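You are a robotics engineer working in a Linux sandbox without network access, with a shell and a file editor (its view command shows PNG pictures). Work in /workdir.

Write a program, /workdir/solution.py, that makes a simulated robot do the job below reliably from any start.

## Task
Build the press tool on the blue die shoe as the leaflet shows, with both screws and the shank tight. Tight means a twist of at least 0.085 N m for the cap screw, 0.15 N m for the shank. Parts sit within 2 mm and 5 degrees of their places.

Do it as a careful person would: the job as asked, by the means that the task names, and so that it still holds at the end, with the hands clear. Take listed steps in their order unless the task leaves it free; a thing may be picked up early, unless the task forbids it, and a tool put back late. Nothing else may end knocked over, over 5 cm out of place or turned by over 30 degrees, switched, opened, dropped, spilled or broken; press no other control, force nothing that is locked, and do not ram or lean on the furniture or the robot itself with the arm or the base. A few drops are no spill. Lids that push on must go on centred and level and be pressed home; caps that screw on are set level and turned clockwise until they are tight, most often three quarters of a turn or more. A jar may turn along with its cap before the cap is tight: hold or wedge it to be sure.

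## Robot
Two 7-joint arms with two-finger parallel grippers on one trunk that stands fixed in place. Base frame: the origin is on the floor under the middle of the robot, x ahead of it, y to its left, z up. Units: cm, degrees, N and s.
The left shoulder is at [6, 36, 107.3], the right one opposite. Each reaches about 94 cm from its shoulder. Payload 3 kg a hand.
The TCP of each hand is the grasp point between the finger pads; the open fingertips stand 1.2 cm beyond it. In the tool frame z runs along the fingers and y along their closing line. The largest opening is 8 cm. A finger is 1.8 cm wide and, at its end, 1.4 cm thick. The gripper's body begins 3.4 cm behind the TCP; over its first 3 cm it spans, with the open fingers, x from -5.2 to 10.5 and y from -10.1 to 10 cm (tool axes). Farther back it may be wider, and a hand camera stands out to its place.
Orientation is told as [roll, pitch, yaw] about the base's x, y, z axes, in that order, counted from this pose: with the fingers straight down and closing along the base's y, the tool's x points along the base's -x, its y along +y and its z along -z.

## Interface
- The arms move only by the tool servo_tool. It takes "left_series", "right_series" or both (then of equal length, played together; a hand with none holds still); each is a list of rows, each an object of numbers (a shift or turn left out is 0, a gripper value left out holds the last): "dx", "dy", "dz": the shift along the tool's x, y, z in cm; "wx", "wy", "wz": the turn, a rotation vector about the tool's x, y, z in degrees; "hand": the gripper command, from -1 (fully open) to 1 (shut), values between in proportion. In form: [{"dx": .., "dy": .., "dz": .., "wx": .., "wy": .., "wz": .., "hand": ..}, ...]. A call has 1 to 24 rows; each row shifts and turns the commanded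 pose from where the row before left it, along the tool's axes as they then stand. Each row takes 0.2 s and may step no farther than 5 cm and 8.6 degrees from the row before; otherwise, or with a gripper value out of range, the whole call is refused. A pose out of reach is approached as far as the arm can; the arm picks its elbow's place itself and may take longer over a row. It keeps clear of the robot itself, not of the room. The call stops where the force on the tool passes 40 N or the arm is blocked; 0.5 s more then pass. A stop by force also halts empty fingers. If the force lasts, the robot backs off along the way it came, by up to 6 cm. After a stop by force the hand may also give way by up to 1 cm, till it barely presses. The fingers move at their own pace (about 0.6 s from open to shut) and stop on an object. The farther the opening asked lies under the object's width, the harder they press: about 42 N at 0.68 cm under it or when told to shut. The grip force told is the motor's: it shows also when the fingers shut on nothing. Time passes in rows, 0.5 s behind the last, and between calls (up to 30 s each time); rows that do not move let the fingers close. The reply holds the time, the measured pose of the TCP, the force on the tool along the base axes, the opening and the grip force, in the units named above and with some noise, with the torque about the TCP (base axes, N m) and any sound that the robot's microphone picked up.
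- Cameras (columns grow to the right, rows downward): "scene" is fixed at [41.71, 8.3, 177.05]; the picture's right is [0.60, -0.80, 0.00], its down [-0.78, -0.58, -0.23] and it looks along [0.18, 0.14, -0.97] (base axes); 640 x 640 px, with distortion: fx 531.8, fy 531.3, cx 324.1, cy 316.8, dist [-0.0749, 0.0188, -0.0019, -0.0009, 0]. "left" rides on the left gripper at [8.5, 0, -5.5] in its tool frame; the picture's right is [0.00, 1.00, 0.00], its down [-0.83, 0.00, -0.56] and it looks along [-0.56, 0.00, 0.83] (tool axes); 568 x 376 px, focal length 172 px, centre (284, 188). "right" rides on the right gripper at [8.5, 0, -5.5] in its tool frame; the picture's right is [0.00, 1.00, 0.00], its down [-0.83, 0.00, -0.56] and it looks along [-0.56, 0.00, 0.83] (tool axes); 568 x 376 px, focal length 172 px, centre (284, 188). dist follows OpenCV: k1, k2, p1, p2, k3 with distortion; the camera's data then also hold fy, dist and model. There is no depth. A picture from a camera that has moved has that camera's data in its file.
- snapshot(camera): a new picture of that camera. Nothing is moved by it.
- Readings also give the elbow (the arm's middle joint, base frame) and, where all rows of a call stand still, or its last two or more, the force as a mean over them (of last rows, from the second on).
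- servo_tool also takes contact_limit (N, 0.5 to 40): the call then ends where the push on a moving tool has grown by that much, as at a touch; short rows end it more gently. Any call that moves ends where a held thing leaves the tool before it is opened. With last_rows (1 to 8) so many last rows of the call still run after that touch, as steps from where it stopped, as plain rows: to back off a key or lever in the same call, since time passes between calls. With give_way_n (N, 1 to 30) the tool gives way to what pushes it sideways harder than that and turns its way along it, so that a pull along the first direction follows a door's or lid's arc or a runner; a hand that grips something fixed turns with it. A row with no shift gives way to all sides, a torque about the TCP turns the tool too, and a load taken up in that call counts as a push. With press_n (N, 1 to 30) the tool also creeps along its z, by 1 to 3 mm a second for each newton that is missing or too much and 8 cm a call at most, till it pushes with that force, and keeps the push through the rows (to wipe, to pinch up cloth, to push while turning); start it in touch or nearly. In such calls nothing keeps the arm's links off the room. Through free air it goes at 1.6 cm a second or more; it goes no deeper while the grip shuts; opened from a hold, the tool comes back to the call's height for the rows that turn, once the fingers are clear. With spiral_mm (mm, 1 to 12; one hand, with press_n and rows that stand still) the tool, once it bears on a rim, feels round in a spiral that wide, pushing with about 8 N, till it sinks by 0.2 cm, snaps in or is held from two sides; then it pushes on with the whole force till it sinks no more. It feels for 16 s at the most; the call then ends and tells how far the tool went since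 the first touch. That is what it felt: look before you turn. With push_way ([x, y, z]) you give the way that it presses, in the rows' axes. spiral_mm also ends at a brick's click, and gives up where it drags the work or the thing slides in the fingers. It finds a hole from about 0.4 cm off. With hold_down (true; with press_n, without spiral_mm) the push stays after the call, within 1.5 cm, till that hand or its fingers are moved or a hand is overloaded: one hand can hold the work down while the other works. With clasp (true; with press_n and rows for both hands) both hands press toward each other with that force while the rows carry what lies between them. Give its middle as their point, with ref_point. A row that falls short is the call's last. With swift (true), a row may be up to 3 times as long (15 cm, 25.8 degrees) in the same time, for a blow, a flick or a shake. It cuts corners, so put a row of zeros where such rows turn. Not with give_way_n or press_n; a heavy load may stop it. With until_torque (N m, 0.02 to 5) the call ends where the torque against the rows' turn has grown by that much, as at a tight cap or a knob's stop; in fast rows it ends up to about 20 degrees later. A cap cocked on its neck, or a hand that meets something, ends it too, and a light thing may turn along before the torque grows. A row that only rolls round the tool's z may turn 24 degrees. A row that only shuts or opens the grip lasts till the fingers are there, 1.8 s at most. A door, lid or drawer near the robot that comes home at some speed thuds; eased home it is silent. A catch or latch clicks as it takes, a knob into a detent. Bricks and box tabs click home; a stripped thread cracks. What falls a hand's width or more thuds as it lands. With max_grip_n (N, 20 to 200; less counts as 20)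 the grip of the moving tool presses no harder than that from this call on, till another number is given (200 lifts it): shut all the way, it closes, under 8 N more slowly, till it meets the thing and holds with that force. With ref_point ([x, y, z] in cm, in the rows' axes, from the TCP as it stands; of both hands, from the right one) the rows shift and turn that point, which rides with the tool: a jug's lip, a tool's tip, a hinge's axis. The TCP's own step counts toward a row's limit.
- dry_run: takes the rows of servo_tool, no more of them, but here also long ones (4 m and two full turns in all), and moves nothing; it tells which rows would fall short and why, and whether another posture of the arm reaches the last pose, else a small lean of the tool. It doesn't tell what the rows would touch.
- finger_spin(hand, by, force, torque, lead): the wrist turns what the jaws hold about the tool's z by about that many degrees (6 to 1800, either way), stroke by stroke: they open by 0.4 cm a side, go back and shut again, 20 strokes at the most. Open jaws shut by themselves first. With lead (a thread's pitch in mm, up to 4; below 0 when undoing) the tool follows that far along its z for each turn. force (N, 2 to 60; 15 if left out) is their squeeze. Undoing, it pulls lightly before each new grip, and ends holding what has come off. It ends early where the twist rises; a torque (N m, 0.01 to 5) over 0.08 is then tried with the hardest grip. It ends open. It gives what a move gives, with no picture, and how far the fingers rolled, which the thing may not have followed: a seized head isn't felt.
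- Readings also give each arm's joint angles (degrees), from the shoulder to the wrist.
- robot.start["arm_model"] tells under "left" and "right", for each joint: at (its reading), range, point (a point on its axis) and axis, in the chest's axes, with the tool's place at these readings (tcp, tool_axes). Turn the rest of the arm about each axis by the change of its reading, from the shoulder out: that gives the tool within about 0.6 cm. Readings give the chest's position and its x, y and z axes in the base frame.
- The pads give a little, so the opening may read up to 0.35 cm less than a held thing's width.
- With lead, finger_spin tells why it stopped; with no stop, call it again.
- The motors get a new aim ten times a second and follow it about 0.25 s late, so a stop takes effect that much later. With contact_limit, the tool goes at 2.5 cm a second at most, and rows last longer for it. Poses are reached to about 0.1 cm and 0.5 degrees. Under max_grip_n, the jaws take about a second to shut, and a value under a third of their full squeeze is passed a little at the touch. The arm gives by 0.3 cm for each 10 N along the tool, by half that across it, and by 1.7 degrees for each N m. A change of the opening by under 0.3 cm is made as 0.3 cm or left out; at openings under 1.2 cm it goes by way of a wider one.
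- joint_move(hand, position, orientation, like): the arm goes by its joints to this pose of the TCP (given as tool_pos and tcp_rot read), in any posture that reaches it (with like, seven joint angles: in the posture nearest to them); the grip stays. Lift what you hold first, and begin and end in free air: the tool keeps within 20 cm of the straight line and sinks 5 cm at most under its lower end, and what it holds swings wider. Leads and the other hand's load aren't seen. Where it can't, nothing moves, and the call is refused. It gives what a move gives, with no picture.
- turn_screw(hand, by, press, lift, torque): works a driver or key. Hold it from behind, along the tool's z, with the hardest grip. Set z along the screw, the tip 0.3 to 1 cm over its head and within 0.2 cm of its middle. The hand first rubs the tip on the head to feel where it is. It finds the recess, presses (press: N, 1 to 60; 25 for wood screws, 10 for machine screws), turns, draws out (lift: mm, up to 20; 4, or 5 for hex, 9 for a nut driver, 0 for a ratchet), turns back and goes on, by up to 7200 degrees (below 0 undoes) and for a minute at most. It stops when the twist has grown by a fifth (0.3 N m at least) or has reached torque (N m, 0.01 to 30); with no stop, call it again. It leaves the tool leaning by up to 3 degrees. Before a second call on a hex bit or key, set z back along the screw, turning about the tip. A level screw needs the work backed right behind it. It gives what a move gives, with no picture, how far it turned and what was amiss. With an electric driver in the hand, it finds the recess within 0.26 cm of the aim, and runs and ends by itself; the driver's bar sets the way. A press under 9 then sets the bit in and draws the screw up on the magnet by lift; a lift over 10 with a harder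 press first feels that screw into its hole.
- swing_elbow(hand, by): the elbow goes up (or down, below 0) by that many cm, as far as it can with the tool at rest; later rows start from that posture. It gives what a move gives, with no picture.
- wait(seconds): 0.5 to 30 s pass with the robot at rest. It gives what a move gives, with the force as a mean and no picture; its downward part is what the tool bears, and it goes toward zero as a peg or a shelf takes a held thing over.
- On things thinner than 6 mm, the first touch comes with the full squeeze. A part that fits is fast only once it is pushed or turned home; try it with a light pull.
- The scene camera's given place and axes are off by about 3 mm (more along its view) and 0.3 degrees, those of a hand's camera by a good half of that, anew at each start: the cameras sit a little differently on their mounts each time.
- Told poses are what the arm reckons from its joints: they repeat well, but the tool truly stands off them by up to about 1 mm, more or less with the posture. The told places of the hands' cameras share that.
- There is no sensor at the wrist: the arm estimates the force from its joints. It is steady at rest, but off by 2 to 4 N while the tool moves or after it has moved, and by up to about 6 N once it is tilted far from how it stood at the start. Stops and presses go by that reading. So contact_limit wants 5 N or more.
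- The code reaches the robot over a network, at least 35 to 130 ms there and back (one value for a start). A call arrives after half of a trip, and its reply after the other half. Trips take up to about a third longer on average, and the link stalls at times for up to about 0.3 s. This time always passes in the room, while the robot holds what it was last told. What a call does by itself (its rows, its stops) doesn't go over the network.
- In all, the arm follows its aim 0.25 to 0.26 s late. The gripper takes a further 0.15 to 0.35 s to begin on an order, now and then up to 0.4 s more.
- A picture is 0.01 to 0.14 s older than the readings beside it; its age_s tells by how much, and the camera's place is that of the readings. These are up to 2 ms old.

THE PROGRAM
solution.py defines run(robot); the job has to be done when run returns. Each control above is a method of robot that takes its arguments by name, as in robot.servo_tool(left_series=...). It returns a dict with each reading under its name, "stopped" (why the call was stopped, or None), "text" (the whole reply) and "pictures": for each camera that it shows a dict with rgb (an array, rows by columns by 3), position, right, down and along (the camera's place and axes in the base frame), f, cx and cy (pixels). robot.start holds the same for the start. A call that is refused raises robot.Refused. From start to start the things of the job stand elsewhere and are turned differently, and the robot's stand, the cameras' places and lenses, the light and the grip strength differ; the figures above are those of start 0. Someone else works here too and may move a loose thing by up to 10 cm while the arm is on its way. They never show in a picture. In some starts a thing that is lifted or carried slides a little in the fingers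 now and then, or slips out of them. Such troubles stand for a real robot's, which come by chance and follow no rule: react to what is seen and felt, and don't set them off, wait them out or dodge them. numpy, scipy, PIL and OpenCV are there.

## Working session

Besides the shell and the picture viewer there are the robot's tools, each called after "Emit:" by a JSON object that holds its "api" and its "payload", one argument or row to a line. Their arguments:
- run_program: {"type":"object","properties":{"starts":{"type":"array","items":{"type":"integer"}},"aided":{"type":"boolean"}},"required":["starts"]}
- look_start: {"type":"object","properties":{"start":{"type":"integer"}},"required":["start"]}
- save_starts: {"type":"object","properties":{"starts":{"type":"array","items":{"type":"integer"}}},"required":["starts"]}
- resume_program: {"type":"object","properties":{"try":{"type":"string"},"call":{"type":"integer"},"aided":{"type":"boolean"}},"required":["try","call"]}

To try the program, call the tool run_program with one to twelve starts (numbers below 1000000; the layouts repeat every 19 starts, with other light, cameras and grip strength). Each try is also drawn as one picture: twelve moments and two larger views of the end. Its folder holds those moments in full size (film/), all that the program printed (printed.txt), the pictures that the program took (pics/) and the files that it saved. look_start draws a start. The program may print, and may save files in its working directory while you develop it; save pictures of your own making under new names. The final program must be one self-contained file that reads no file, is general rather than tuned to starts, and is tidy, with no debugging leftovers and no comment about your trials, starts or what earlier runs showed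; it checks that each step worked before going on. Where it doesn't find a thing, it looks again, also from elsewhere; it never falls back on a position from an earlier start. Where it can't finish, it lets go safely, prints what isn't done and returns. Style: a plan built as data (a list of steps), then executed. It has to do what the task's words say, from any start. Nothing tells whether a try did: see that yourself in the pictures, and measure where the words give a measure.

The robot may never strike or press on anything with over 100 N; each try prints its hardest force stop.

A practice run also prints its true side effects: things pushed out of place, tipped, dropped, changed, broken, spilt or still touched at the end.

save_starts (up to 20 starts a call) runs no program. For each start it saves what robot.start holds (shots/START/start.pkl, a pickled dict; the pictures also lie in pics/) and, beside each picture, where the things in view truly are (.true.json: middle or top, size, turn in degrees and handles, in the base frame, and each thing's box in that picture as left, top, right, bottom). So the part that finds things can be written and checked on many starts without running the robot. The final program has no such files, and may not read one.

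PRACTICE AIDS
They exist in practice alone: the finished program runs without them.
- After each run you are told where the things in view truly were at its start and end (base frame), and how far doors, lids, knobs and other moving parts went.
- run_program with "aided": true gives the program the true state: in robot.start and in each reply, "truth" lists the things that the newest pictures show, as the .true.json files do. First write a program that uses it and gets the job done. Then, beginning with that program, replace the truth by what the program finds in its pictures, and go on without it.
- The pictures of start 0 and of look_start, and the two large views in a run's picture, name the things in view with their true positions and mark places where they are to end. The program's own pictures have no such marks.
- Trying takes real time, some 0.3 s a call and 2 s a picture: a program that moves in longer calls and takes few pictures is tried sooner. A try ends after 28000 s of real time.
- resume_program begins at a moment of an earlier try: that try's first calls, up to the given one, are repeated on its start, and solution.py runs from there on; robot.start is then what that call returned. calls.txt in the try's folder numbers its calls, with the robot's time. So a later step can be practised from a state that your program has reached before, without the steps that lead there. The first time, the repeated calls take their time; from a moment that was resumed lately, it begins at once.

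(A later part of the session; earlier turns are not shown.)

```bash
cd /workdir; ls; wc -l src/*.py; diff -r src bak/src_029 | head -200
```

```text
__pycache__
bak
dev
pics
runs
shots
solution.py
src
start0
    52 src/a_head.py
   226 src/b_parts.py
   316 src/c_vision.py
   184 src/d_locate.py
   246 src/e_arm.py
   373 src/f_bench.py
   428 src/g_handling.py
   147 src/h_screws.py
    44 src/i_plan.py
  2016 total
diff -r src/a_head.py bak/src_029/a_head.py
17d16
< PLATE_REST = TABLE + 1.4
diff -r src/b_parts.py bak/src_029/b_parts.py
211,214d210
< def skins(things):
<     return np.vstack([np.zeros((0, 3))] + [thing.pose.out(skin(thing.kind)) for thing in things])
< 
< 
diff -r src/d_locate.py bak/src_029/d_locate.py
5,9d4
< # Turns about a part's x and y with which the search begins; the likelier ones stand more than once.
< BOX_TIPS = [(0, 0)] * 4 + [(0, 12), (0, 25), (35, 0), (65, 0)]
< ROD_TIPS = [(0, 90)] * 6 + [(0, tip) for tip in (0, 50, 70, 110, 130, 180)]
< 
< 
73,74c68,69
< def possible(kind, middles, axes, others):
<     """Which of the poses have a part neither inside other things nor hanging in the air."""
---
> def has_room(kind, middles, axes, others):
>     """Which of the poses keep a part out of the bench and out of other things."""
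76,78c71
<     near = min(kind.height, kind.width) / 2 + 0.7
<     borne = (points[:, 2] < PLATE_REST + near) | (KDTree(skins(others)).query(points, distance_upper_bound=near)[0] < near)
<     return borne.reshape(len(middles), -1).any(1) & ~buried(points, others).reshape(len(middles), -1).any(1)
---
>     return ~buried(points, others).reshape(len(middles), -1).any(1)
84,86c77,78
<         scores, some = np.zeros(len(middles)), possible(kind, middles, axes, others)
<         scores[some] = sum(evidence.rate(middles[some], axes[some], blur, thinning) for evidence in evidences)
<         return scores
---
>         return sum(evidence.rate(middles, axes, blur, thinning) for evidence in evidences) * has_room(
>             kind, middles, axes, others)
99,100c91,92
<     tips = dice.choice(BOX_TIPS if kind.box else ROD_TIPS, len(middles))
<     axes = Rotation.from_euler("xyz", np.c_[tips, dice.uniform(0, 360, len(tips))], degrees=True).as_matrix()
---
>     tips = dice.choice([0] if kind.box else [0, 180, 90, 90, 90, 90, 90, 90, 70, 110, 50, 130], len(middles))
>     axes = Rotation.from_euler("yz", np.c_[tips, dice.uniform(0, 360, len(tips))], degrees=True).as_matrix()
134c126
<         poses = [resting(kind, spot, 0, 0 if kind.reversible else 180)]
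---
>         poses = [resting(kind, spot, 0, tilt) for tilt in (0, 180)]
diff -r src/f_bench.py bak/src_029/f_bench.py
3a4
> PLATE_REST = TABLE + 1.4
41c42,43
<         return np.vstack([skins(thing for thing in self.things if thing not in but), *map(leaflet_skin, self.leaflets)])
---
>         return np.vstack([thing.pose.out(skin(thing.kind)) for thing in self.things if thing not in but]
>                          + [leaflet_skin(pose) for pose in self.leaflets] + [np.zeros((0, 3))])
349c351
<         free = possible(thing.kind, middles, np.tile(thing.pose.axes, (len(middles), 1, 1)), self.others(thing))
---
>         free = has_room(thing.kind, middles, np.tile(thing.pose.axes, (len(middles), 1, 1)), self.others(thing))
```

```bash
cd /workdir; cat src/a_head.py src/b_parts.py
```

```text
"""Builds the press tool on the blue die shoe. Lengths are in cm, angles in degrees."""
import re
from contextlib import suppress
from copy import copy
from dataclasses import dataclass, field
from itertools import chain, product

import cv2
import numpy as np
from scipy.optimize import least_squares
from scipy.spatial import KDTree
from scipy.spatial.transform import Rotation

UP = np.array([0.0, 0.0, 1.0])
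FINGERS_DOWN = np.diag([-1.0, 1.0, -1.0])
TABLE = 74.0
PLATE_REST = TABLE + 1.4


class Trouble(Exception):
    """A step did not go as it should."""


def unit(v):
    v = np.asarray(v, float)
    return v / np.maximum(np.linalg.norm(v, axis=-1, keepdims=True), 1e-9)


def wrap(angle, period=360.0):
    return (angle + period / 2) % period - period / 2


def turn(vector):
    return cv2.Rodrigues(np.radians(np.asarray(vector, float)))[0]


def turn_of(matrix):
    return Rotation.from_matrix(matrix).as_rotvec(degrees=True)


def heading(yaw):
    return np.array([np.cos(np.radians(yaw)), np.sin(np.radians(yaw)), 0.0])


def bearing(v):
    return float(np.degrees(np.arctan2(v[1], v[0])))


def tool_axes(yaw, lean=0.0):
    """Fingers down, turned by yaw; a lean over 0 tips the hand toward its camera's side."""
    return turn([0, 0, yaw]) @ turn([0, -lean, 0]) @ FINGERS_DOWN


# ------------------------------------------------------------------------------------- the parts

@dataclass(frozen=True)
class Kind:
    """A shape with its origin in the middle of its foot: a box, or a stack of cylinders."""
    name: str
    colour: str
    height: float
    box: tuple = ()      # length, width
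    drums: tuple = ()    # (from z, to z, radius) each
    rings: tuple = ()    # (x, radius) of each circle that shows on the top face
    grip: float = 0.0    # height of the TCP over the foot when it is carried
    step: int = 10       # the turn after which it can be taken or set down alike

    @property
    def width(self):
        return self.box[1] if self.box else 2 * self.drums[-1][2]

    @property
    def turns(self):
        return range(0, 360, 180 if self.box else self.step)

    @property
    def reversible(self):
        return len(self.drums) == 1

    @property
    def stands(self):
        """Whether it stands safely on the bare bench."""
        return len(self.drums) < 2 and self.height < 2 * self.width


def pairs(*rings):
    return tuple((side * x, radius) for x, radius in rings for side in (-1, 1))


PILLAR_X, PUNCH_X, SCREW_X = 6.2, 1.5, 3.7
SHOE = Kind("die shoe", "blue", 2.4, box=(17, 8), rings=pairs((PILLAR_X, 0.7), (PUNCH_X, 1.01)))
LUG = Kind("shoe's lug", "blue", 0.9, box=(2.2, 4))
BOLT = Kind("shoe's bolt", "grey", 0.55, drums=((0, 0.55, 0.58),))
BLOCK = Kind("tool block", "white", 2.6, box=(19, 9))
STAND = Kind("driver stand", "white", 4.0, box=(6, 6), rings=((0, 0.42),))
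DRIVER = Kind("hex driver", "orange", 12.6, drums=((0, 7, 0.25), (7, 12.1, 1.43)), rings=((0, 1.07),),
              grip=10.4, step=45)
PILLAR = Kind("guide pillar", "grey", 9.0, drums=((0, 9, 0.7),), rings=((0, 0.55),), grip=7.4)
BUSH = Kind("die bush", "brass", 2.2, drums=((0, 2.2, 1.0),), rings=((0, 0.36),), grip=2.35)
SPRING = Kind("die spring", "red", 3.0, drums=((0, 3, 1.13),), rings=((0, 0.8),), grip=2.5)
PUNCH = Kind("punch", "grey", 5.5, drums=((0, 4.7, 0.3), (4.7, 5.5, 0.6)), grip=5.75)
SCREW = Kind("cap screw", "grey", 3.1, drums=((0, 2.5, 0.3), (2.5, 3.1, 0.5)), rings=((0, 0.28),), grip=3.4)
SHANK = Kind("shank", "grey", 3.9, drums=((0, 0.9, 0.5), (0.9, 3.9, 1.25)), rings=((0, 1.1),), grip=3.2)
STRIPPER = Kind("stripper plate", "grey", 0.8, box=(15.2, 4), grip=0.8,
                rings=pairs((PILLAR_X, 0.78), (PUNCH_X, 0.38)))
PUNCH_PLATE = Kind("punch plate", "grey", 1.2, box=(15.2, 4), grip=0.9,
                   rings=pairs((PILLAR_X, 0.78), (PUNCH_X, 0.38), (SCREW_X, 0.34)))
BRIDGE = Kind("clamp bridge", "yellow", 1.8, box=(9.6, 3.6), grip=1.7,
              rings=pairs((SCREW_X, 0.36)) + ((0, 0.53),))
SHOE_FIXINGS = [(kind, (side * 9.6, 0, z)) for kind, z in ((LUG, 0), (BOLT, LUG.height)) for side in (-1, 1)]
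BLOCK_PLACES = [(PILLAR, (-7.5, 2.4, 0.8)), (PILLAR, (-7.5, -2.4, 0.8)),
                (PUNCH, (-3, 2.4, 0.55)), (PUNCH, (-3, -2.4, 0.55)),
                (SCREW, (1, 2.4, 1.2)), (SCREW, (1, -2.4, 1.2)), (SHANK, (6, 0, 1.7))]


@dataclass(eq=False)
class Pose:
    pos: np.ndarray
    axes: np.ndarray = field(default_factory=lambda: np.eye(3))

    def __matmul__(self, other):
        return Pose(self.out(other.pos), self.axes @ other.axes)

    def inverse(self):
        return Pose(-self.pos @ self.axes, self.axes.T)

    def out(self, points):
        return np.asarray(points, float) @ self.axes.T + self.pos

    def into(self, points):
        return (np.asarray(points, float) - self.pos) @ self.axes

    def shifted(self, by):
        return Pose(self.pos + by, self.axes)

    @property
    def yaw(self):
        return bearing(self.axes[:, 0])

    @property
    def tilt(self):
        return float(np.degrees(np.arccos(np.clip(self.axes[2, 2], -1, 1))))


def upright(x, y, z, yaw=0.0):
    return Pose(np.array([x, y, z], float), turn([0, 0, yaw]))


DRIVER_IN_STAND = upright(0, 0, 0.55, 22.5)


@dataclass(eq=False)
class Thing:
    kind: Kind
    pose: Pose
    built: bool = False
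    holder: "Thing" = None
    doubt: float = 0.0      # how far it may have gone from pose
    handled: bool = False   # once the fingers have been at it, it may lie in any way

    @property
    def middle(self):
        return self.pose.out(self.kind.height / 2 * UP)

    @property
    def top(self):
        return self.pose.out(skin(self.kind))[:, 2].max()

    @property
    def ways_up(self):
        """Its pose, and the same end over end where both ends are alike."""
        return [self.pose] + [self.pose @ Pose(self.kind.height * UP, turn([0, 180, 0]))] * self.kind.reversible

    def contains(self, points):
        local = self.pose.into(points)
        if self.kind.box:
            return (np.abs(local - self.kind.height / 2 * UP) < np.array([*self.kind.box, self.kind.height]) / 2).all(1)
        return np.any([(local[:, 2] > low) & (local[:, 2] < high) & (np.hypot(*local[:, :2].T) < radius)
                       for low, high, radius in self.kind.drums], 0)

    def hides(self, points, eye, margin=0.15):
        """Which of the points lie in or behind it, as seen from eye."""
        near = self.pose.into(points)
        rays = self.pose.into(eye) - near + 1e-9

        def between(axis, low, high):
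            return np.sort(np.clip((np.array([[low], [high]]) - near[:, axis]) / rays[:, axis], 0, 1), 0)

        if self.kind.box:
            spans = [between(axis, -size / 2 - margin, size / 2 + margin) for axis, size in enumerate(self.kind.box)]
            enter, leave = np.stack(spans + [between(2, 0, self.kind.height)], 1)
            return enter.max(0) < leave.min(0)
        hidden = np.zeros(len(near), bool)
        nearest = -(near[:, :2] * rays[:, :2]).sum(1) / (rays[:, :2] ** 2).sum(1)
        for low, high, radius in self.kind.drums:
            enter, leave = between(2, low, high)
            passes = near + np.clip(nearest, enter, leave)[:, None] * rays
            hidden |= (enter < leave) & (np.hypot(*passes[:, :2].T) < radius + margin)
        return hidden


def arc(centre, radius, count, start=0.0, span=2 * np.pi):
    angle = start + span * (np.arange(count) + 0.5) / count
    cos, sin = np.cos(angle), np.sin(angle)
    return np.asarray(centre) + radius * np.c_[cos, sin, 0 * cos], np.c_[-sin, cos, 0 * cos]


def line(a, b, count):
    a, b = np.asarray(a, float), np.asarray(b, float)
    return a + (b - a) * (np.arange(count)[:, None] + 0.5) / count, np.tile(unit(b - a), (count, 1))


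def joined(pieces):
    return np.vstack([piece[0] for piece in pieces]), np.vstack([piece[1] for piece in pieces])


def outline(kind, eye):
    """Points and tangents of the edges that show from eye, all in the part's frame."""
    top = kind.height
    pieces = [arc((x, 0, top), radius, 12) for x, radius in kind.rings if eye[2] > top]
    if kind.box:
        corners = np.array([[-1, -1], [1, -1], [1, 1], [-1, 1]]) * kind.box / 2
        for a, b in zip(corners, np.roll(corners, -1, 0)):
            count = int(10 + np.linalg.norm(b - a))
            pieces.append(line((*a, top), (*b, top), count))
            if (eye[:2] - a) @ unit(a + b) > 0.1 * abs(eye[2]):
                pieces.append(line((*a, 0), (*b, 0), count // 2))
        return joined(pieces)
    toward, far = np.arctan2(eye[1], eye[0]), max(np.hypot(*eye[:2]), 1e-6)
    for low, high, radius in kind.drums:
        half = np.arccos(min(radius / far, 1.0))
        for angle in (toward - half, toward + half) if half else ():
            x, y = radius * np.cos(angle), radius * np.sin(angle)
            pieces.append(line((x, y, low + 0.1), (x, y, high - 0.1), int(3 + 2.5 * (high - low))))
        for z, faces_eye in [(low + 0.08, eye[2] < low)] + [(top - 0.08, eye[2] > top)] * (high == top):
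            if faces_eye:
                pieces.append(arc((0, 0, z), radius, 14, toward + half, 2 * (np.pi - half)))
            elif half:
                pieces.append(arc((0, 0, z), radius, 8, toward - half, 2 * half))
    points, tangents = joined(pieces)
    shows = ~Thing(kind, upright(0, 0, 0)).hides(points, eye, -0.05)
    return points[shows], tangents[shows]


def core(kind):
    """Points spread through the inside of a part."""
    if kind.box:
        return np.array([(x * kind.box[0], y * kind.box[1], kind.height / 2)
                         for x in (-0.45, -0.17, 0.17, 0.45) for y in (-0.33, 0.33)])
    low = kind.drums[-1][0] if kind is DRIVER else 0
    return np.linspace(low + 0.3, kind.height - 0.3, 6)[:, None] * UP


def skin(kind):
    """Points all over a part's top and sides, for keeping clear of it."""
    if kind.box:
        axes = [np.linspace(-size / 2, size / 2, int(size) + 2) for size in kind.box]
        return np.stack(np.meshgrid(*axes, [0, kind.height]), -1).reshape(-1, 3)
    return np.vstack([arc((0, 0, z), radius, 10)[0] for low, high, radius in kind.drums
                      for z in np.linspace(low, high, int(high - low) + 2)])


def skins(things):
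    return np.vstack([np.zeros((0, 3))] + [thing.pose.out(skin(thing.kind)) for thing in things])


def resting(kind, spot, yaw, tilt=0.0):
    """The pose of a part whose middle is over the spot and whose lowest point is level with it."""
    axes = turn([0, 0, yaw]) @ turn([0, tilt, 0])
    lowest = 0 if kind.box else min(z * axes[2, 2] - radius * abs(axes[2, 0])
                                    for low, high, radius in kind.drums for z in (low, high))
    return Pose(np.r_[spot[:2] - kind.height / 2 * axes[:2, 2], spot[2] - lowest], axes)


def lying_tilt(kind):
    """How far from upright a round part comes to lie: on its head and its tip, or on a long drum."""
    (_, _, thin), (low, high, thick) = kind.drums[0], kind.drums[-1]
    return 90 - (np.degrees(np.arctan2(thick - thin, low)) if high - low < 1 else 0)
```

```bash
cd /workdir; cat src/c_vision.py src/d_locate.py
```

```text
# ---------------------------------------------------------------------------------------- seeing

# The edges of a finger that its camera sees: two ends (tool frame, y from the pad's face), number of points.
FINGER_EDGES = [((0.87, 0.927, 0.7), (0.87, 0.927, -0.45), 10), ((0.87, 1.44, 0.7), (0.87, 1.44, -0.45), 10),
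                ((0.885, 0.98, 0.925), (0.885, 1.32, 0.925), 4), ((0.885, 0.2, 0.895), (0.885, 0.8, 0.895), 6),
                ((0.904, 1.696, -0.83), (0.995, 2.438, -2.092), 10), ((1.03, 2.527, -2.55), (1.03, 2.527, -3.1), 6),
                ((-0.867, 0.25, -0.58), (-0.867, 0.8, -0.58), 6)]


def finger_boxes(opening):
    """The fingers as (lowest corner, highest corner) in the tool frame."""
    half = opening / 2
    boxes = [((-0.9, half, -0.7), (0.9, half + 1.45, 1.2)), ((-1.0, half + 0.8, -1.6), (1.0, half + 2.2, -0.7)),
             ((-1.1, half + 1.1, -3.5), (1.1, half + 2.65, -1.6))]
    return boxes + [((a[0], -b[1], a[2]), (b[0], -a[1], b[2])) for a, b in boxes]


def box_points(low, high, spacing=99.0):
    axes = [np.linspace(a, b, 2 + int((b - a) / spacing)) for a, b in zip(low, high)]
    return np.stack(np.meshgrid(*axes), -1).reshape(-1, 3)


def finger_outline(opening):
    return joined([line(*[(x, side * (opening / 2 + y), z) for x, y, z in (a, b)], count)
                   for a, b, count in FINGER_EDGES for side in (-1, 1)])


def sample(image, pixels, how=cv2.INTER_LINEAR):
    if not pixels.size:
        return np.zeros(pixels.shape[:-1] + image.shape[2:], image.dtype)
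    rows = np.clip(pixels, -99, 9999).astype(np.float32).reshape(-1, pixels.shape[-2], 2)
    values = [cv2.remap(image, rows[begin:begin + 30000], None, how) for begin in range(0, len(rows), 30000)]
    return np.concatenate(values).reshape(pixels.shape[:-1] + image.shape[2:])


class View:
    """A picture with its camera. A hand's picture also knows the tool's pose and opening."""

    def __init__(self, picture, hand=None):
        self.rgb = np.asarray(picture["rgb"])[..., :3].astype(np.float32)
        u, _, v = np.linalg.svd(np.array([picture[k] for k in ("right", "down", "along")], float).T)
        self.camera = self.told = Pose(np.array(picture["position"], float), u @ v)
        self.focal = np.array([picture["f"], picture.get("fy", picture["f"])], float)
        self.centre = np.array([picture["cx"], picture["cy"]], float) - 0.5
        self.dist = np.array(picture.get("dist", np.zeros(5)), float)
        self.hsv = cv2.cvtColor(cv2.GaussianBlur(self.rgb, (0, 0), 0.7) / 255, cv2.COLOR_RGB2HSV)
        self.free = np.zeros(self.rgb.shape[:2], np.uint8)
        self.free[3:-3, 3:-3] = 1
        if hand:
            self.tool, self.opening = hand.pose, hand.opening
            self.told = self.tool @ hand.camera_in_tool
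            self.remount(hand.mount)
            for low, high in finger_boxes(self.opening) + [((-2, -30, -9), (2, 30, -3.7))]:
                self.cover(self.tool.out(box_points(low, high)))

    def remount(self, mount):
        self.camera = self.told @ Pose(mount[:3], turn(mount[3:]))

    def from_tool(self):
        """The same view, in the tool frame."""
        view = copy(self)
        view.camera = self.tool.inverse() @ self.camera
        return view

    def cover(self, points, mask=None):
        """Leaves what lies behind the hull of these points out of a mask, or out of all measuring."""
        mask = self.free if mask is None else mask
        hull = cv2.convexHull(np.round(self.project(points)).astype(np.int32))
        cv2.fillConvexPoly(mask, hull, 0)
        cv2.polylines(mask, [hull], True, 0, 3)

    def project(self, points):
        q = self.camera.into(points)
        xy = q[..., :2] / np.maximum(q[..., 2:], 0.3)
        if self.dist.any():
            k1, k2, p1, p2, k3 = self.dist
            x, y = xy[..., 0], xy[..., 1]
            r = np.minimum(x * x + y * y, 2.0)
            gain = 1 + k1 * r + k2 * r ** 2 + k3 * r ** 3
            xy = np.stack([x * gain + 2 * p1 * x * y + p2 * (r + 2 * x * x),
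                           y * gain + 2 * p2 * x * y + p1 * (r + 2 * y * y)], -1)
        return xy * self.focal + self.centre

    def at_height(self, pixels, z):
        flat = ((np.asarray(pixels, float) - self.centre) / self.focal).reshape(-1, 1, 2)
        flat = cv2.undistortPoints(flat, np.eye(3), self.dist).reshape(-1, 2)
        rays = np.c_[flat, np.ones(len(flat))] @ self.camera.axes.T
        return self.camera.pos + rays * (z - self.camera.pos[2]) / np.minimum(rays[:, 2:], -1e-3)

    def scale(self, point):
        """Pixels to the cm at a point."""
        return self.focal[0] / max(self.camera.into(point)[2], 1.0)

    def shows(self, points):
        return sample(self.free, self.project(points), cv2.INTER_NEAREST) > 0

    def mask(self, colour):
        hue, sat, value = np.moveaxis(self.hsv, -1, 0)
        green = (hue > 105) & (hue < 185) & (sat > 0.22)
        light = np.median(value[green]) if green.any() else 0.3
        grey = ~green & (sat < 0.28) & ~((hue > 195) & (hue < 235) & (sat > 0.22))
        rules = {"green": lambda: green,
                 "grey": lambda: grey,
                 "white": lambda: grey & (value > 1.4 * light),
                 "blue": lambda: (hue > 190) & (hue < 240) & (sat > 0.16),
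                 "yellow": lambda: (hue > 39) & (hue < 62) & (sat > 0.5),
                 "brass": lambda: (hue > 35) & (hue < 85) & (sat > 0.38),
                 "orange": lambda: (hue > 13) & (hue < 30) & (sat > 0.68),
                 "red": lambda: ((hue < 16) | (hue > 340)) & (sat > 0.38)}
        return (rules[colour]() & (self.free > 0)).astype(np.float32)

    def share(self, colour, points):
        """The share of these points that has the colour, of those that show."""
        seen = points[self.shows(points)]
        return float(sample(self.mask(colour), self.project(seen)).mean()) if len(seen) else 0.0

    def normals(self, points, tangents):
        pixels = self.project(points)
        along = unit(self.project(points + 0.01 * tangents) - pixels)
        return pixels, along, along[:, ::-1] * [-1, 1]

    def edges(self, points, tangents, reach, masked=True):
        """For each model point the nearest strong edge across it: pixel, normal and weight."""
        pixels, along, across = self.normals(points, tangents)
        steps = np.arange(-reach - 1.5, reach + 1.51, 0.5)
        grid = pixels[:, None] + steps[None, :, None] * across[:, None]
        profile = sum(sample(self.rgb, grid + k * along[:, None], cv2.INTER_CUBIC) for k in (-1, 0, 1)) / 3
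        slope = np.linalg.norm(profile[:, 3:] - profile[:, :-3], axis=2)
        steps = (steps[3:] + steps[:-3]) / 2
        peaks = (slope[:, 1:-1] >= slope[:, 2:]) & (slope[:, 1:-1] >= slope[:, :-2])
        best = 1 + np.argmax((slope * np.exp(-0.5 * (steps / reach) ** 2))[:, 1:-1] * peaks, 1)
        a, b, c = (slope[np.arange(len(best)), best + k] for k in (-1, 0, 1))
        good = (b >= a) & (b >= c) & (b > 6) & (self.shows(points) | (not masked))
        offset = good * (steps[best] + 0.25 * (a - c) / np.minimum(a - 2 * b + c, -1e-3))
        return pixels + offset[:, None] * across, across, good * np.minimum(b / 25, 1)


def seen_outline(view, kind, pose, others=()):
    """The part's edges in the base frame, without those that other things hide."""
    points, tangents = outline(kind, pose.into(view.camera.pos))
    points, shows = pose.out(points), np.ones(len(points), bool)
    for other in others:
        shows &= ~other.hides(points, view.camera.pos)
    return points[shows], tangents[shows] @ pose.axes.T


def edge_score(views, kind, pose, shifts, others=()):
    """How well a part's outline lies on the pictures' edges, for each of the shifts."""
    scores = [np.full((len(shifts), 6), 0.25)]
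    for view in views:
        points, tangents = seen_outline(view, kind, pose, others)
        smooth = cv2.GaussianBlur(view.rgb, (0, 0), 0.8)
        pixels = view.project(points[None] + shifts[:, None])
        across = view.normals(points, tangents)[2].astype(np.float32)
        slope = sum(sample(cv2.Sobel(smooth, -1, 1 - k, k, scale=1 / 8), pixels) * across[None, :, k, None]
                    for k in (0, 1))
        strength = np.linalg.norm(slope, axis=2)
        scores.append(np.where(sample(view.free, pixels, cv2.INTER_NEAREST), strength / (strength + 7), 0.25))
    return np.hstack(scores).mean(1)


def search(views, kind, pose, spread, turns=(0,), others=()):
    """Lays the part's outline on the pictures' edges, by level shifts and by turns about its middle."""
    middle = Pose(Thing(kind, pose).middle)
    steps = np.linspace(-spread, spread, 2 * int(np.clip(spread * views[0].scale(middle.pos) / 1.2, 2, 16)) + 1)
    shifts = np.stack(np.meshgrid(steps, steps, [0.0]), -1).reshape(-1, 3)
    trials = [middle @ upright(0, 0, 0, angle) @ middle.inverse() @ pose for angle in turns]
    scores = np.array([edge_score(views, kind, trial, shifts, others) for trial in trials])
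    return trials[scores.max(1).argmax()].shifted(shifts[scores.max(0).argmax()])


def refine(views, kind, pose, slack, start=None, others=(), frame=None):
    """Fits a part's pose to the edges in the views; gives it with the share of edges that agree.

    slack tells how far it may be from pose: three shifts and three turns, along and about the
    axes of frame.
    """
    frame = frame or Pose(pose.out([0, 0, kind.height]))
    slack = np.asarray(slack, float)
    free = slack > 0
    inside = frame.inverse() @ pose

    def posed(x):
        change = np.zeros(6)
        change[free] = x
        return frame @ Pose(change[:3], turn(change[3:])) @ inside

    def misses(x):
        trial = posed(x)
        return np.concatenate([((view.project(trial.out(points)) - pixels) * across).sum(1)
                               for view, points, pixels, across, _ in found])

    first = frame.inverse() @ (start or pose) @ inside.inverse()
    x = np.r_[first.pos, turn_of(first.axes)][free]
    zoom = max(view.scale(corner) for view in views for corner in pose.out(skin(kind)[[0, -1]])) / 25
    for reach in (6.0, 3.0, 2.0, 1.5)[int(zoom < 1):]:
        found = []
        for view in views:
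            points, tangents = seen_outline(view, kind, posed(x), others)
            keep = view.shows(points)
            if keep.sum() >= 6:
                found.append((view, posed(x).into(points[keep]), *view.edges(points[keep], tangents[keep], reach)))
        if not found:
            return pose, 0.0
        weight = np.concatenate([entry[-1] for entry in found])
        for _ in range(4):
            miss = misses(x)
            slopes = np.stack([(misses(x + step) - miss) / 1e-3 for step in 1e-3 * np.eye(len(x))], 1)
            trust = slopes.T * (weight / (1 + (miss / (reach / 4)) ** 2))
            prior = 1 / slack[free] ** 2
            x = x - np.linalg.solve(trust @ slopes + np.diag(prior), trust @ miss + prior * x)
    return posed(x), float(np.mean((np.abs(misses(x)) < 1.0) & (weight > 0.3)))


class Chart:
    """A grid over the bench, on which pictures are laid as if seen from straight above."""

    def __init__(self, low=(36, -80), high=(112, 72), cell=0.33):
        self.cell = cell
        self.xy = np.stack(np.meshgrid(*[np.arange(a, b, cell) for a, b in zip(low, high)]), -1)

    def points(self, z):
        return np.dstack([self.xy, np.full(self.xy.shape[:2], z)])

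    def paint(self, views, colour, z):
        """For each cell, in how many views it has the colour and in how many it shows."""
        pixels = [view.project(self.points(z)) for view in views]
        return (sum(sample(view.mask(colour), at) for view, at in zip(views, pixels)),
                sum(sample(view.free.astype(np.float32), at) for view, at in zip(views, pixels)))

    def matches(self, image, pattern, size, yaws, apart, most):
        """The best places and turns for pattern(x, y), a function that gives weights."""
        steps = np.arange(-int(size / self.cell), int(size / self.cell) + 1) * self.cell
        x, y = np.meshgrid(steps, steps)
        scores = np.array([cv2.filter2D(image, -1, pattern(x * c + y * s, y * c - x * s).astype(np.float32),
                                        borderType=cv2.BORDER_CONSTANT) for c, s, _ in map(heading, yaws)])
        best = scores.max(0)
        for _ in range(most):
            cell = np.unravel_index(best.argmax(), best.shape)
            yield float(best[cell]), upright(*self.xy[cell], TABLE, yaws[scores[:, cell[0], cell[1]].argmax()])
            best[np.linalg.norm(self.xy - self.xy[cell], axis=-1) < apart] = -1


def find_boxes(views, kind, foot, chart, most=3):
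    """Poses of level box-shaped parts of this kind with their foot at that height, best first."""
    def pattern(x, y):
        beyond = np.maximum(np.abs(x) - kind.box[0] / 2, np.abs(y) - kind.box[1] / 2)
        inner, rim = beyond < 0, (beyond > 0.3) & (beyond < 2)
        return inner / inner.sum() - rim / rim.sum()

    coloured, shown = chart.paint(views, kind.colour, foot + kind.height)
    found = []
    for match, pose in chart.matches(coloured / np.maximum(shown, 1), pattern, kind.box[0] / 2 + 4,
                                     np.arange(-180, 0, 5), kind.box[1], most):
        if match > 0.4:
            pose = pose.shifted((foot - TABLE) * UP)
            body = pose.out(skin(kind))
            view = max(views, key=lambda v: v.shows(body).mean() ** 3 / np.linalg.norm(v.camera.pos - pose.pos))
            pose = search([view], kind, pose, 1.3, np.arange(-6, 7, 1.5))
            pose, support = refine([view], kind, pose, (1, 1, 0.3, 0, 0, 5))
            if support > 0.5:
                found.append((match + support, Pose(np.r_[pose.pos[:2], foot], pose.axes)))
    return [pose for _, pose in sorted(found, key=lambda entry: -entry[0])]


def find_blobs(views, kind):
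    """Where patches of a small part's colour and size put its foot on the bench, surest first."""
    low, high, radius = kind.drums[-1]
    votes = []
    for view in views:
        mask = cv2.morphologyEx(view.mask(kind.colour).astype(np.uint8), cv2.MORPH_CLOSE, np.ones((3, 3)))
        count, labels, stats, middles = cv2.connectedComponentsWithStats(mask)
        green = view.mask("green")
        for label in range(1, count):
            area = stats[label, cv2.CC_STAT_AREA]
            spot = view.at_height(middles[label], TABLE + 0.4 * low + 0.6 * high)[0]
            size = area * unit(view.camera.into(spot))[2] / view.scale(spot) ** 2 / (2 * radius * (high - low))
            if area > 8 and 0.25 < size < 1.9 and 36 < spot[0] < 104 and abs(spot[1]) < 66:
                away = cv2.distanceTransform((labels != label).astype(np.uint8), cv2.DIST_L2, 3)
                on_bench = green[(away > 2) & (away < 3 + 0.8 * view.scale(spot))].mean()
                steepness = unit(view.camera.pos - spot)[2]
                votes.append((spot[:2], (on_bench + 0.02) * min(size, 1) * steepness ** 2))
    found = []
    while votes:
        lead = max(votes, key=lambda vote: vote[1])[0]
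        spots, weights = zip(*[vote for vote in votes if np.linalg.norm(vote[0] - lead) < 1.8])
        votes = [vote for vote in votes if np.linalg.norm(vote[0] - lead) >= 1.8]
        found.append((sum(weights), upright(*np.average(spots, 0, weights), TABLE)))
    return [pose for weight, pose in sorted(found, key=lambda entry: -entry[0]) if weight > 0.15]


LEAFLET_WIDTH, LEAFLET_SLOPE = 42.0, np.array([0.0, 14.0, 26.6])


def find_leaflets(views, chart):
    """The middle of the lower edge of each leaflet; its y points to where the leaflet leans."""
    def pattern(x, y):
        sheet = (np.abs(x) < LEAFLET_WIDTH / 2) & (y > 0) & (y < 2)
        rim = (np.abs(x) < LEAFLET_WIDTH / 2 + 4) & (y > -2) & (y < 2) & ~sheet
        return rim / rim.sum() - sheet / sheet.sum()

    green, shown = chart.paint(views, "green", TABLE)
    found = []
    for match, pose in chart.matches(np.minimum(green, 1), pattern, 26, np.arange(-135, -44, 2), 25, 4):
        beside = pose.out([(side * (LEAFLET_WIDTH / 2 + 3), y, 0) for side in (-1, 1) for y in (1, 2, 3)])
        sheet = pose.out([(x, 2, 0) for x in range(-18, 19, 3)])
        if match > 0.7 and max(view.share("green", beside) - view.share("green", sheet) for view in views) > 0.6:
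            found.append(pose)
    return found


def leaflet_skin(pose):
    return pose.out([LEAFLET_SLOPE * up + [x, 0, 0] for up in np.linspace(0, 1, 16)
                     for x in np.linspace(-LEAFLET_WIDTH / 2, LEAFLET_WIDTH / 2, 22)])



# ------------------------------------------------------------- finding a part that has gone astray

# Turns about a part's x and y with which the search begins; the likelier ones stand more than once.
BOX_TIPS = [(0, 0)] * 4 + [(0, 12), (0, 25), (35, 0), (65, 0)]
ROD_TIPS = [(0, 90)] * 6 + [(0, tip) for tip in (0, 50, 70, 110, 130, 180)]


class Evidence:
    """What speaks for a part of one kind in a picture: its colour, and edges of no known thing."""

    def __init__(self, view, kind, others):
        self.view, self.kind, self.others = view, kind, others
        self.unexplained = unexplained = view.free.copy()
        for other in others:
            if other.kind.box:
                points, tangents = seen_outline(view, other.kind, other.pose)
                dashes = view.project(np.stack([points - 0.35 * tangents, points + 0.35 * tangents], 1))
                cv2.polylines(unexplained, np.round(dashes[view.shows(points)]).astype(np.int32), False, 0, 3)
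            elif view.shows(other.pose.out(skin(other.kind))).any():
                view.cover(other.pose.out(skin(other.kind)), unexplained)
        smooth = cv2.GaussianBlur(20 * np.sqrt(view.rgb + 10), (0, 0), 0.7)
        dx, dy = (cv2.Sobel(smooth, -1, 1 - k, k, scale=1 / 8) for k in (0, 1))
        xx, xy, yy = (dx * dx).sum(2), (dx * dy).sum(2), (dy * dy).sum(2)
        self.edges = np.dstack([yy - xx, -2 * xy]) / (xx + yy + 6)[..., None]
        self.field = np.dstack([yy - xx, -2 * xy]) * (unexplained / (xx + yy + 25))[..., None]
        self.colour = view.mask(kind.colour)

    def rate(self, middles, axes, blur, thinning):
        """A score for each pose, given by the part's middle and its axes."""
        view, kind = self.view, self.kind
        field = cv2.GaussianBlur(self.field, (0, 0), blur) * (1 + blur / 2)
        eyes = unit(view.camera.pos - middles)
        rise = np.round(np.degrees(np.arcsin((eyes * axes[:, :, 2]).sum(1).clip(-1, 1))) / 15) * 15
        if kind.box:
            rise[:] = 90
        else:
            side = unit(np.cross(axes[:, :, 2], eyes))
            axes = np.stack([np.cross(side, axes[:, :, 2]), side, axes[:, :, 2]], 2)
        middle, scores = kind.height / 2 * UP, np.zeros(len(middles))
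        for angle in np.unique(rise):
            def pixels(points):
                return view.project(middles[group, None] + (points - middle) @ axes[group].transpose(0, 2, 1))

            group = rise == angle
            points, tangents = (part[::thinning] for part in outline(kind, middle + 20 * heading(angle)[[0, 2, 1]]))
            at = pixels(points)
            x, y = np.moveaxis(unit(pixels(points + 0.05 * tangents) - at), -1, 0)
            edges = (sample(field, at) * np.dstack([x * x - y * y, 2 * x * y])).sum(2).mean(1)
            scores[group] = edges + 0.3 * sample(self.colour, pixels(core(kind))).mean(1)
        return scores

    def rate_closely(self, pose):
        """How well an edge runs along each bit of the part's outline that shows, off the known edges."""
        points, tangents = seen_outline(self.view, self.kind, pose, self.others)
        at, along, across = self.view.normals(points, tangents)
        x, y = along.T
        edges = sample(self.edges, np.array([at + step * across for step in (-0.7, 0, 0.7)]))
        return (edges * np.c_[x * x - y * y, 2 * x * y]).sum(2).max(0)[sample(self.unexplained, at) > 0]

    def fits(self, colour, points, things):
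        """Which of the points have the colour or are hidden by one of the things."""
        return np.any([sample(self.view.mask(colour), self.view.project(points)) > 0.5]
                      + [thing.hides(points, self.view.camera.pos, 0.4) for thing in things], 0)


def buried(points, things):
    """Which of the points lie in the bench or in one of the things."""
    return np.any([points[:, 2] < TABLE] + [thing.contains(points) for thing in things], 0)


def possible(kind, middles, axes, others):
    """Which of the poses have a part neither inside other things nor hanging in the air."""
    points = (middles[:, None] + (core(kind) - kind.height / 2 * UP) @ axes.transpose(0, 2, 1)).reshape(-1, 3)
    near = min(kind.height, kind.width) / 2 + 0.7
    borne = (points[:, 2] < PLATE_REST + near) | (KDTree(skins(others)).query(points, distance_upper_bound=near)[0] < near)
    return borne.reshape(len(middles), -1).any(1) & ~buried(points, others).reshape(len(middles), -1).any(1)


def likely_poses(evidences, kind, near, spread, top, others, count=5):
    """Scatters poses about a point and lets them climb to where they suit the pictures best."""
    def rate(middles, axes, blur, thinning):
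        scores, some = np.zeros(len(middles)), possible(kind, middles, axes, others)
        scores[some] = sum(evidence.rate(middles[some], axes[some], blur, thinning) for evidence in evidences)
        return scores

    dice = np.random.default_rng(0)
    low = TABLE + min(kind.height, kind.width) / 2 - 0.3
    middles = dice.uniform([*(near[:2] - spread), low], [*(near[:2] + spread), top], (1000000, 3))
    chance = 0.15 + np.exp((low - middles[:, 2]) / 2.5)
    for evidence in evidences:
        pixels = evidence.view.project(middles).reshape(1000, -1, 2)
        busy = cv2.dilate(np.linalg.norm(evidence.field, axis=2), None,
                          iterations=int(2 + kind.width / 2 * evidence.view.scale(near)))
        chance *= sample(np.where(evidence.view.free, 0.02 + evidence.colour * busy, 0.15).astype(np.float32) - 0.15,
                         pixels).ravel() + 0.15
    middles = middles[dice.choice(len(middles), 40000, p=chance / chance.sum())]
    tips = dice.choice(BOX_TIPS if kind.box else ROD_TIPS, len(middles))
    axes = Rotation.from_euler("xyz", np.c_[tips, dice.uniform(0, 360, len(tips))], degrees=True).as_matrix()
    scores = rate(middles, axes, 2.0, 3)
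    for keep, tries, size, rounds in ((800, 8, 0.4, 3), (150, 16, 0.25, 5), (30, 40, 0.12, 6)):
        best = np.argsort(-scores)
        cells = np.round(np.c_[middles, 2 * axes[:, :, 0 if kind.box else 2]][best])
        best = best[np.sort(np.unique(cells, axis=0, return_index=True)[1])][:keep]
        middles, axes = middles[best], axes[best]
        for _ in range(rounds):
            steps = dice.normal(0, size, (len(best), tries, 6)) * np.linspace(0, 1.5, tries)[:, None]
            swings = Rotation.from_rotvec(steps[..., 3:].reshape(-1, 3) / max(kind.height, *kind.box, 3) * 2)
            middles = (middles[:, None] + steps[..., :3]).reshape(-1, 3)
            axes = swings.as_matrix() @ np.repeat(axes, tries, 0)
            scores = rate(middles, axes, 4 * size, 1 + int(size / 0.2))
            winners = scores.reshape(-1, tries).argmax(1) + tries * np.arange(len(best))
            middles, axes, scores = middles[winners], axes[winners], scores[winners]
    poses = []
    for _ in range(count):
        best = scores.argmax()
        poses.append(Pose(middles[best] - kind.height / 2 * axes[best, :, 2], axes[best]))
        scores[np.linalg.norm(np.c_[middles - middles[best], axes[:, :, 2] - axes[best, :, 2]], axis=1) < 0.8] = -9
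    return poses


def come_to_rest(kind, pose, others):
    """The poses like this one in which the part would rest on the level face under it."""
    middle = pose.out(kind.height / 2 * UP)
    floor = max([other.top for other in others if other.kind.box and other.top < middle[2]
                 and other.contains(np.array([[*middle[:2], other.middle[2]]]))[0]], default=TABLE)
    spot = np.r_[middle[:2], floor]
    if kind.box:
        poses = [resting(kind, spot, pose.yaw)]
    elif abs(pose.tilt - 90) < 45:
        poses = [resting(kind, spot, bearing(way * pose.axes[:, 2]), lying_tilt(kind)) for way in (1, -1)]
    else:
        poses = [resting(kind, spot, 0, 0 if kind.reversible else 180)]
    return poses[:1] if kind.reversible else poses


def locate(views, kind, near, spread, others, guesses=()):
    """The poses, however turned, that the views may show a part in, with their scores, best first."""
    others = [other for other in others if np.abs(other.pose.pos - near)[:2].max() < spread + 14]
    evidences = [Evidence(view, kind, others) for view in views]
    top = max([other.top for other in others if other.built or other.kind.box] + [TABLE + 1.5])
    free = [refine(views, kind, pose, (0.3, 0.3, 0.3, 4, 4, 4), others=others)[0] for pose in
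            likely_poses(evidences, kind, near, spread, top + max(kind.height, kind.width) / 2 + 0.3, others)]
    at_rest = [(0.06, rest) for pose in free for rest in come_to_rest(kind, pose, others)]
    at_rest += [(0.15, guess) for guess in guesses if np.abs(guess.pos - near)[:2].max() < spread]
    found = []
    for credit, pose in [(0, pose) for pose in free] + at_rest:
        if credit:
            pose = refine(views, kind, pose, (0.2, 0.2, 0, 0, 0, 5 * bool(kind.box or pose.tilt)), others=others)[0]
        thing = Thing(kind, pose)
        around = arc((*thing.middle[:2], TABLE), max(kind.height, kind.width, *kind.box) / 2 + 1, 24)[0]
        edges = np.concatenate([evidence.rate_closely(pose) for evidence in evidences])
        coloured = np.any([evidence.fits(kind.colour, pose.out(core(kind)), others) for evidence in evidences], 0)
        on_bench = np.any([evidence.fits("green", around, others + [thing]) for evidence in evidences], 0)
        sunk = buried(pose.out(skin(kind)) + 0.15 * UP, others) * (pose.tilt > 12)
        against = 0.4 * np.mean(~coloured) + 0.4 * np.mean(~on_bench) + min(2 * np.mean(sunk), 0.2)
        found.append((credit + edges.sum() / (len(edges) + 5) - against, pose))
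    return sorted(found, key=lambda entry: -entry[0])


def find_slide(views, kind, held, down, knocked):
    """A part's pose, all in the tool frame: held, unless all the views show plainly that it has slid.

    A round part looks alike whether it has sunk or swung; only a knock makes it swing.
    """
    def support(pose):
        return refine(views, kind, pose, (0.03, 0.03, 0.03, 0.3, 0.3, 0), frame=upright(0, 0, 0))[1]

    drops, swings = np.arange(-0.9, 2.4, 0.1), np.arange(-24, 25)
    if kind.box:
        grid = np.arange(-2.4, 2.5, 0.15), drops, swings[::2]
    else:
        grid = ([0], [0], swings) if knocked else ([0], drops, [0])
    aside, drop, swing = map(np.ravel, np.meshgrid(*grid))
    turns = Rotation.from_rotvec(np.outer(swing, [0, 1, 0]), degrees=True).as_matrix()
    middles = turns @ held.out(kind.height / 2 * UP) + np.c_[aside, drop] @ [np.cross([0, 1, 0], down), down]
    axes = turns @ held.axes
    scores = np.min([Evidence(view, kind, ()).rate(middles, axes, 1.0, 1) for view in views], 0)
    change = np.linalg.norm([2 * aside, drop, swing / 2], axis=0)
    best = np.argmax(scores - 0.02 * change)
    slid = Pose(middles[best] - kind.height / 2 * axes[best, :, 2], axes[best])
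    plain = scores[best] > scores[change < 0.15].max() + 0.05 and support(slid) > support(held) + 0.05
    return slid if plain else held
```

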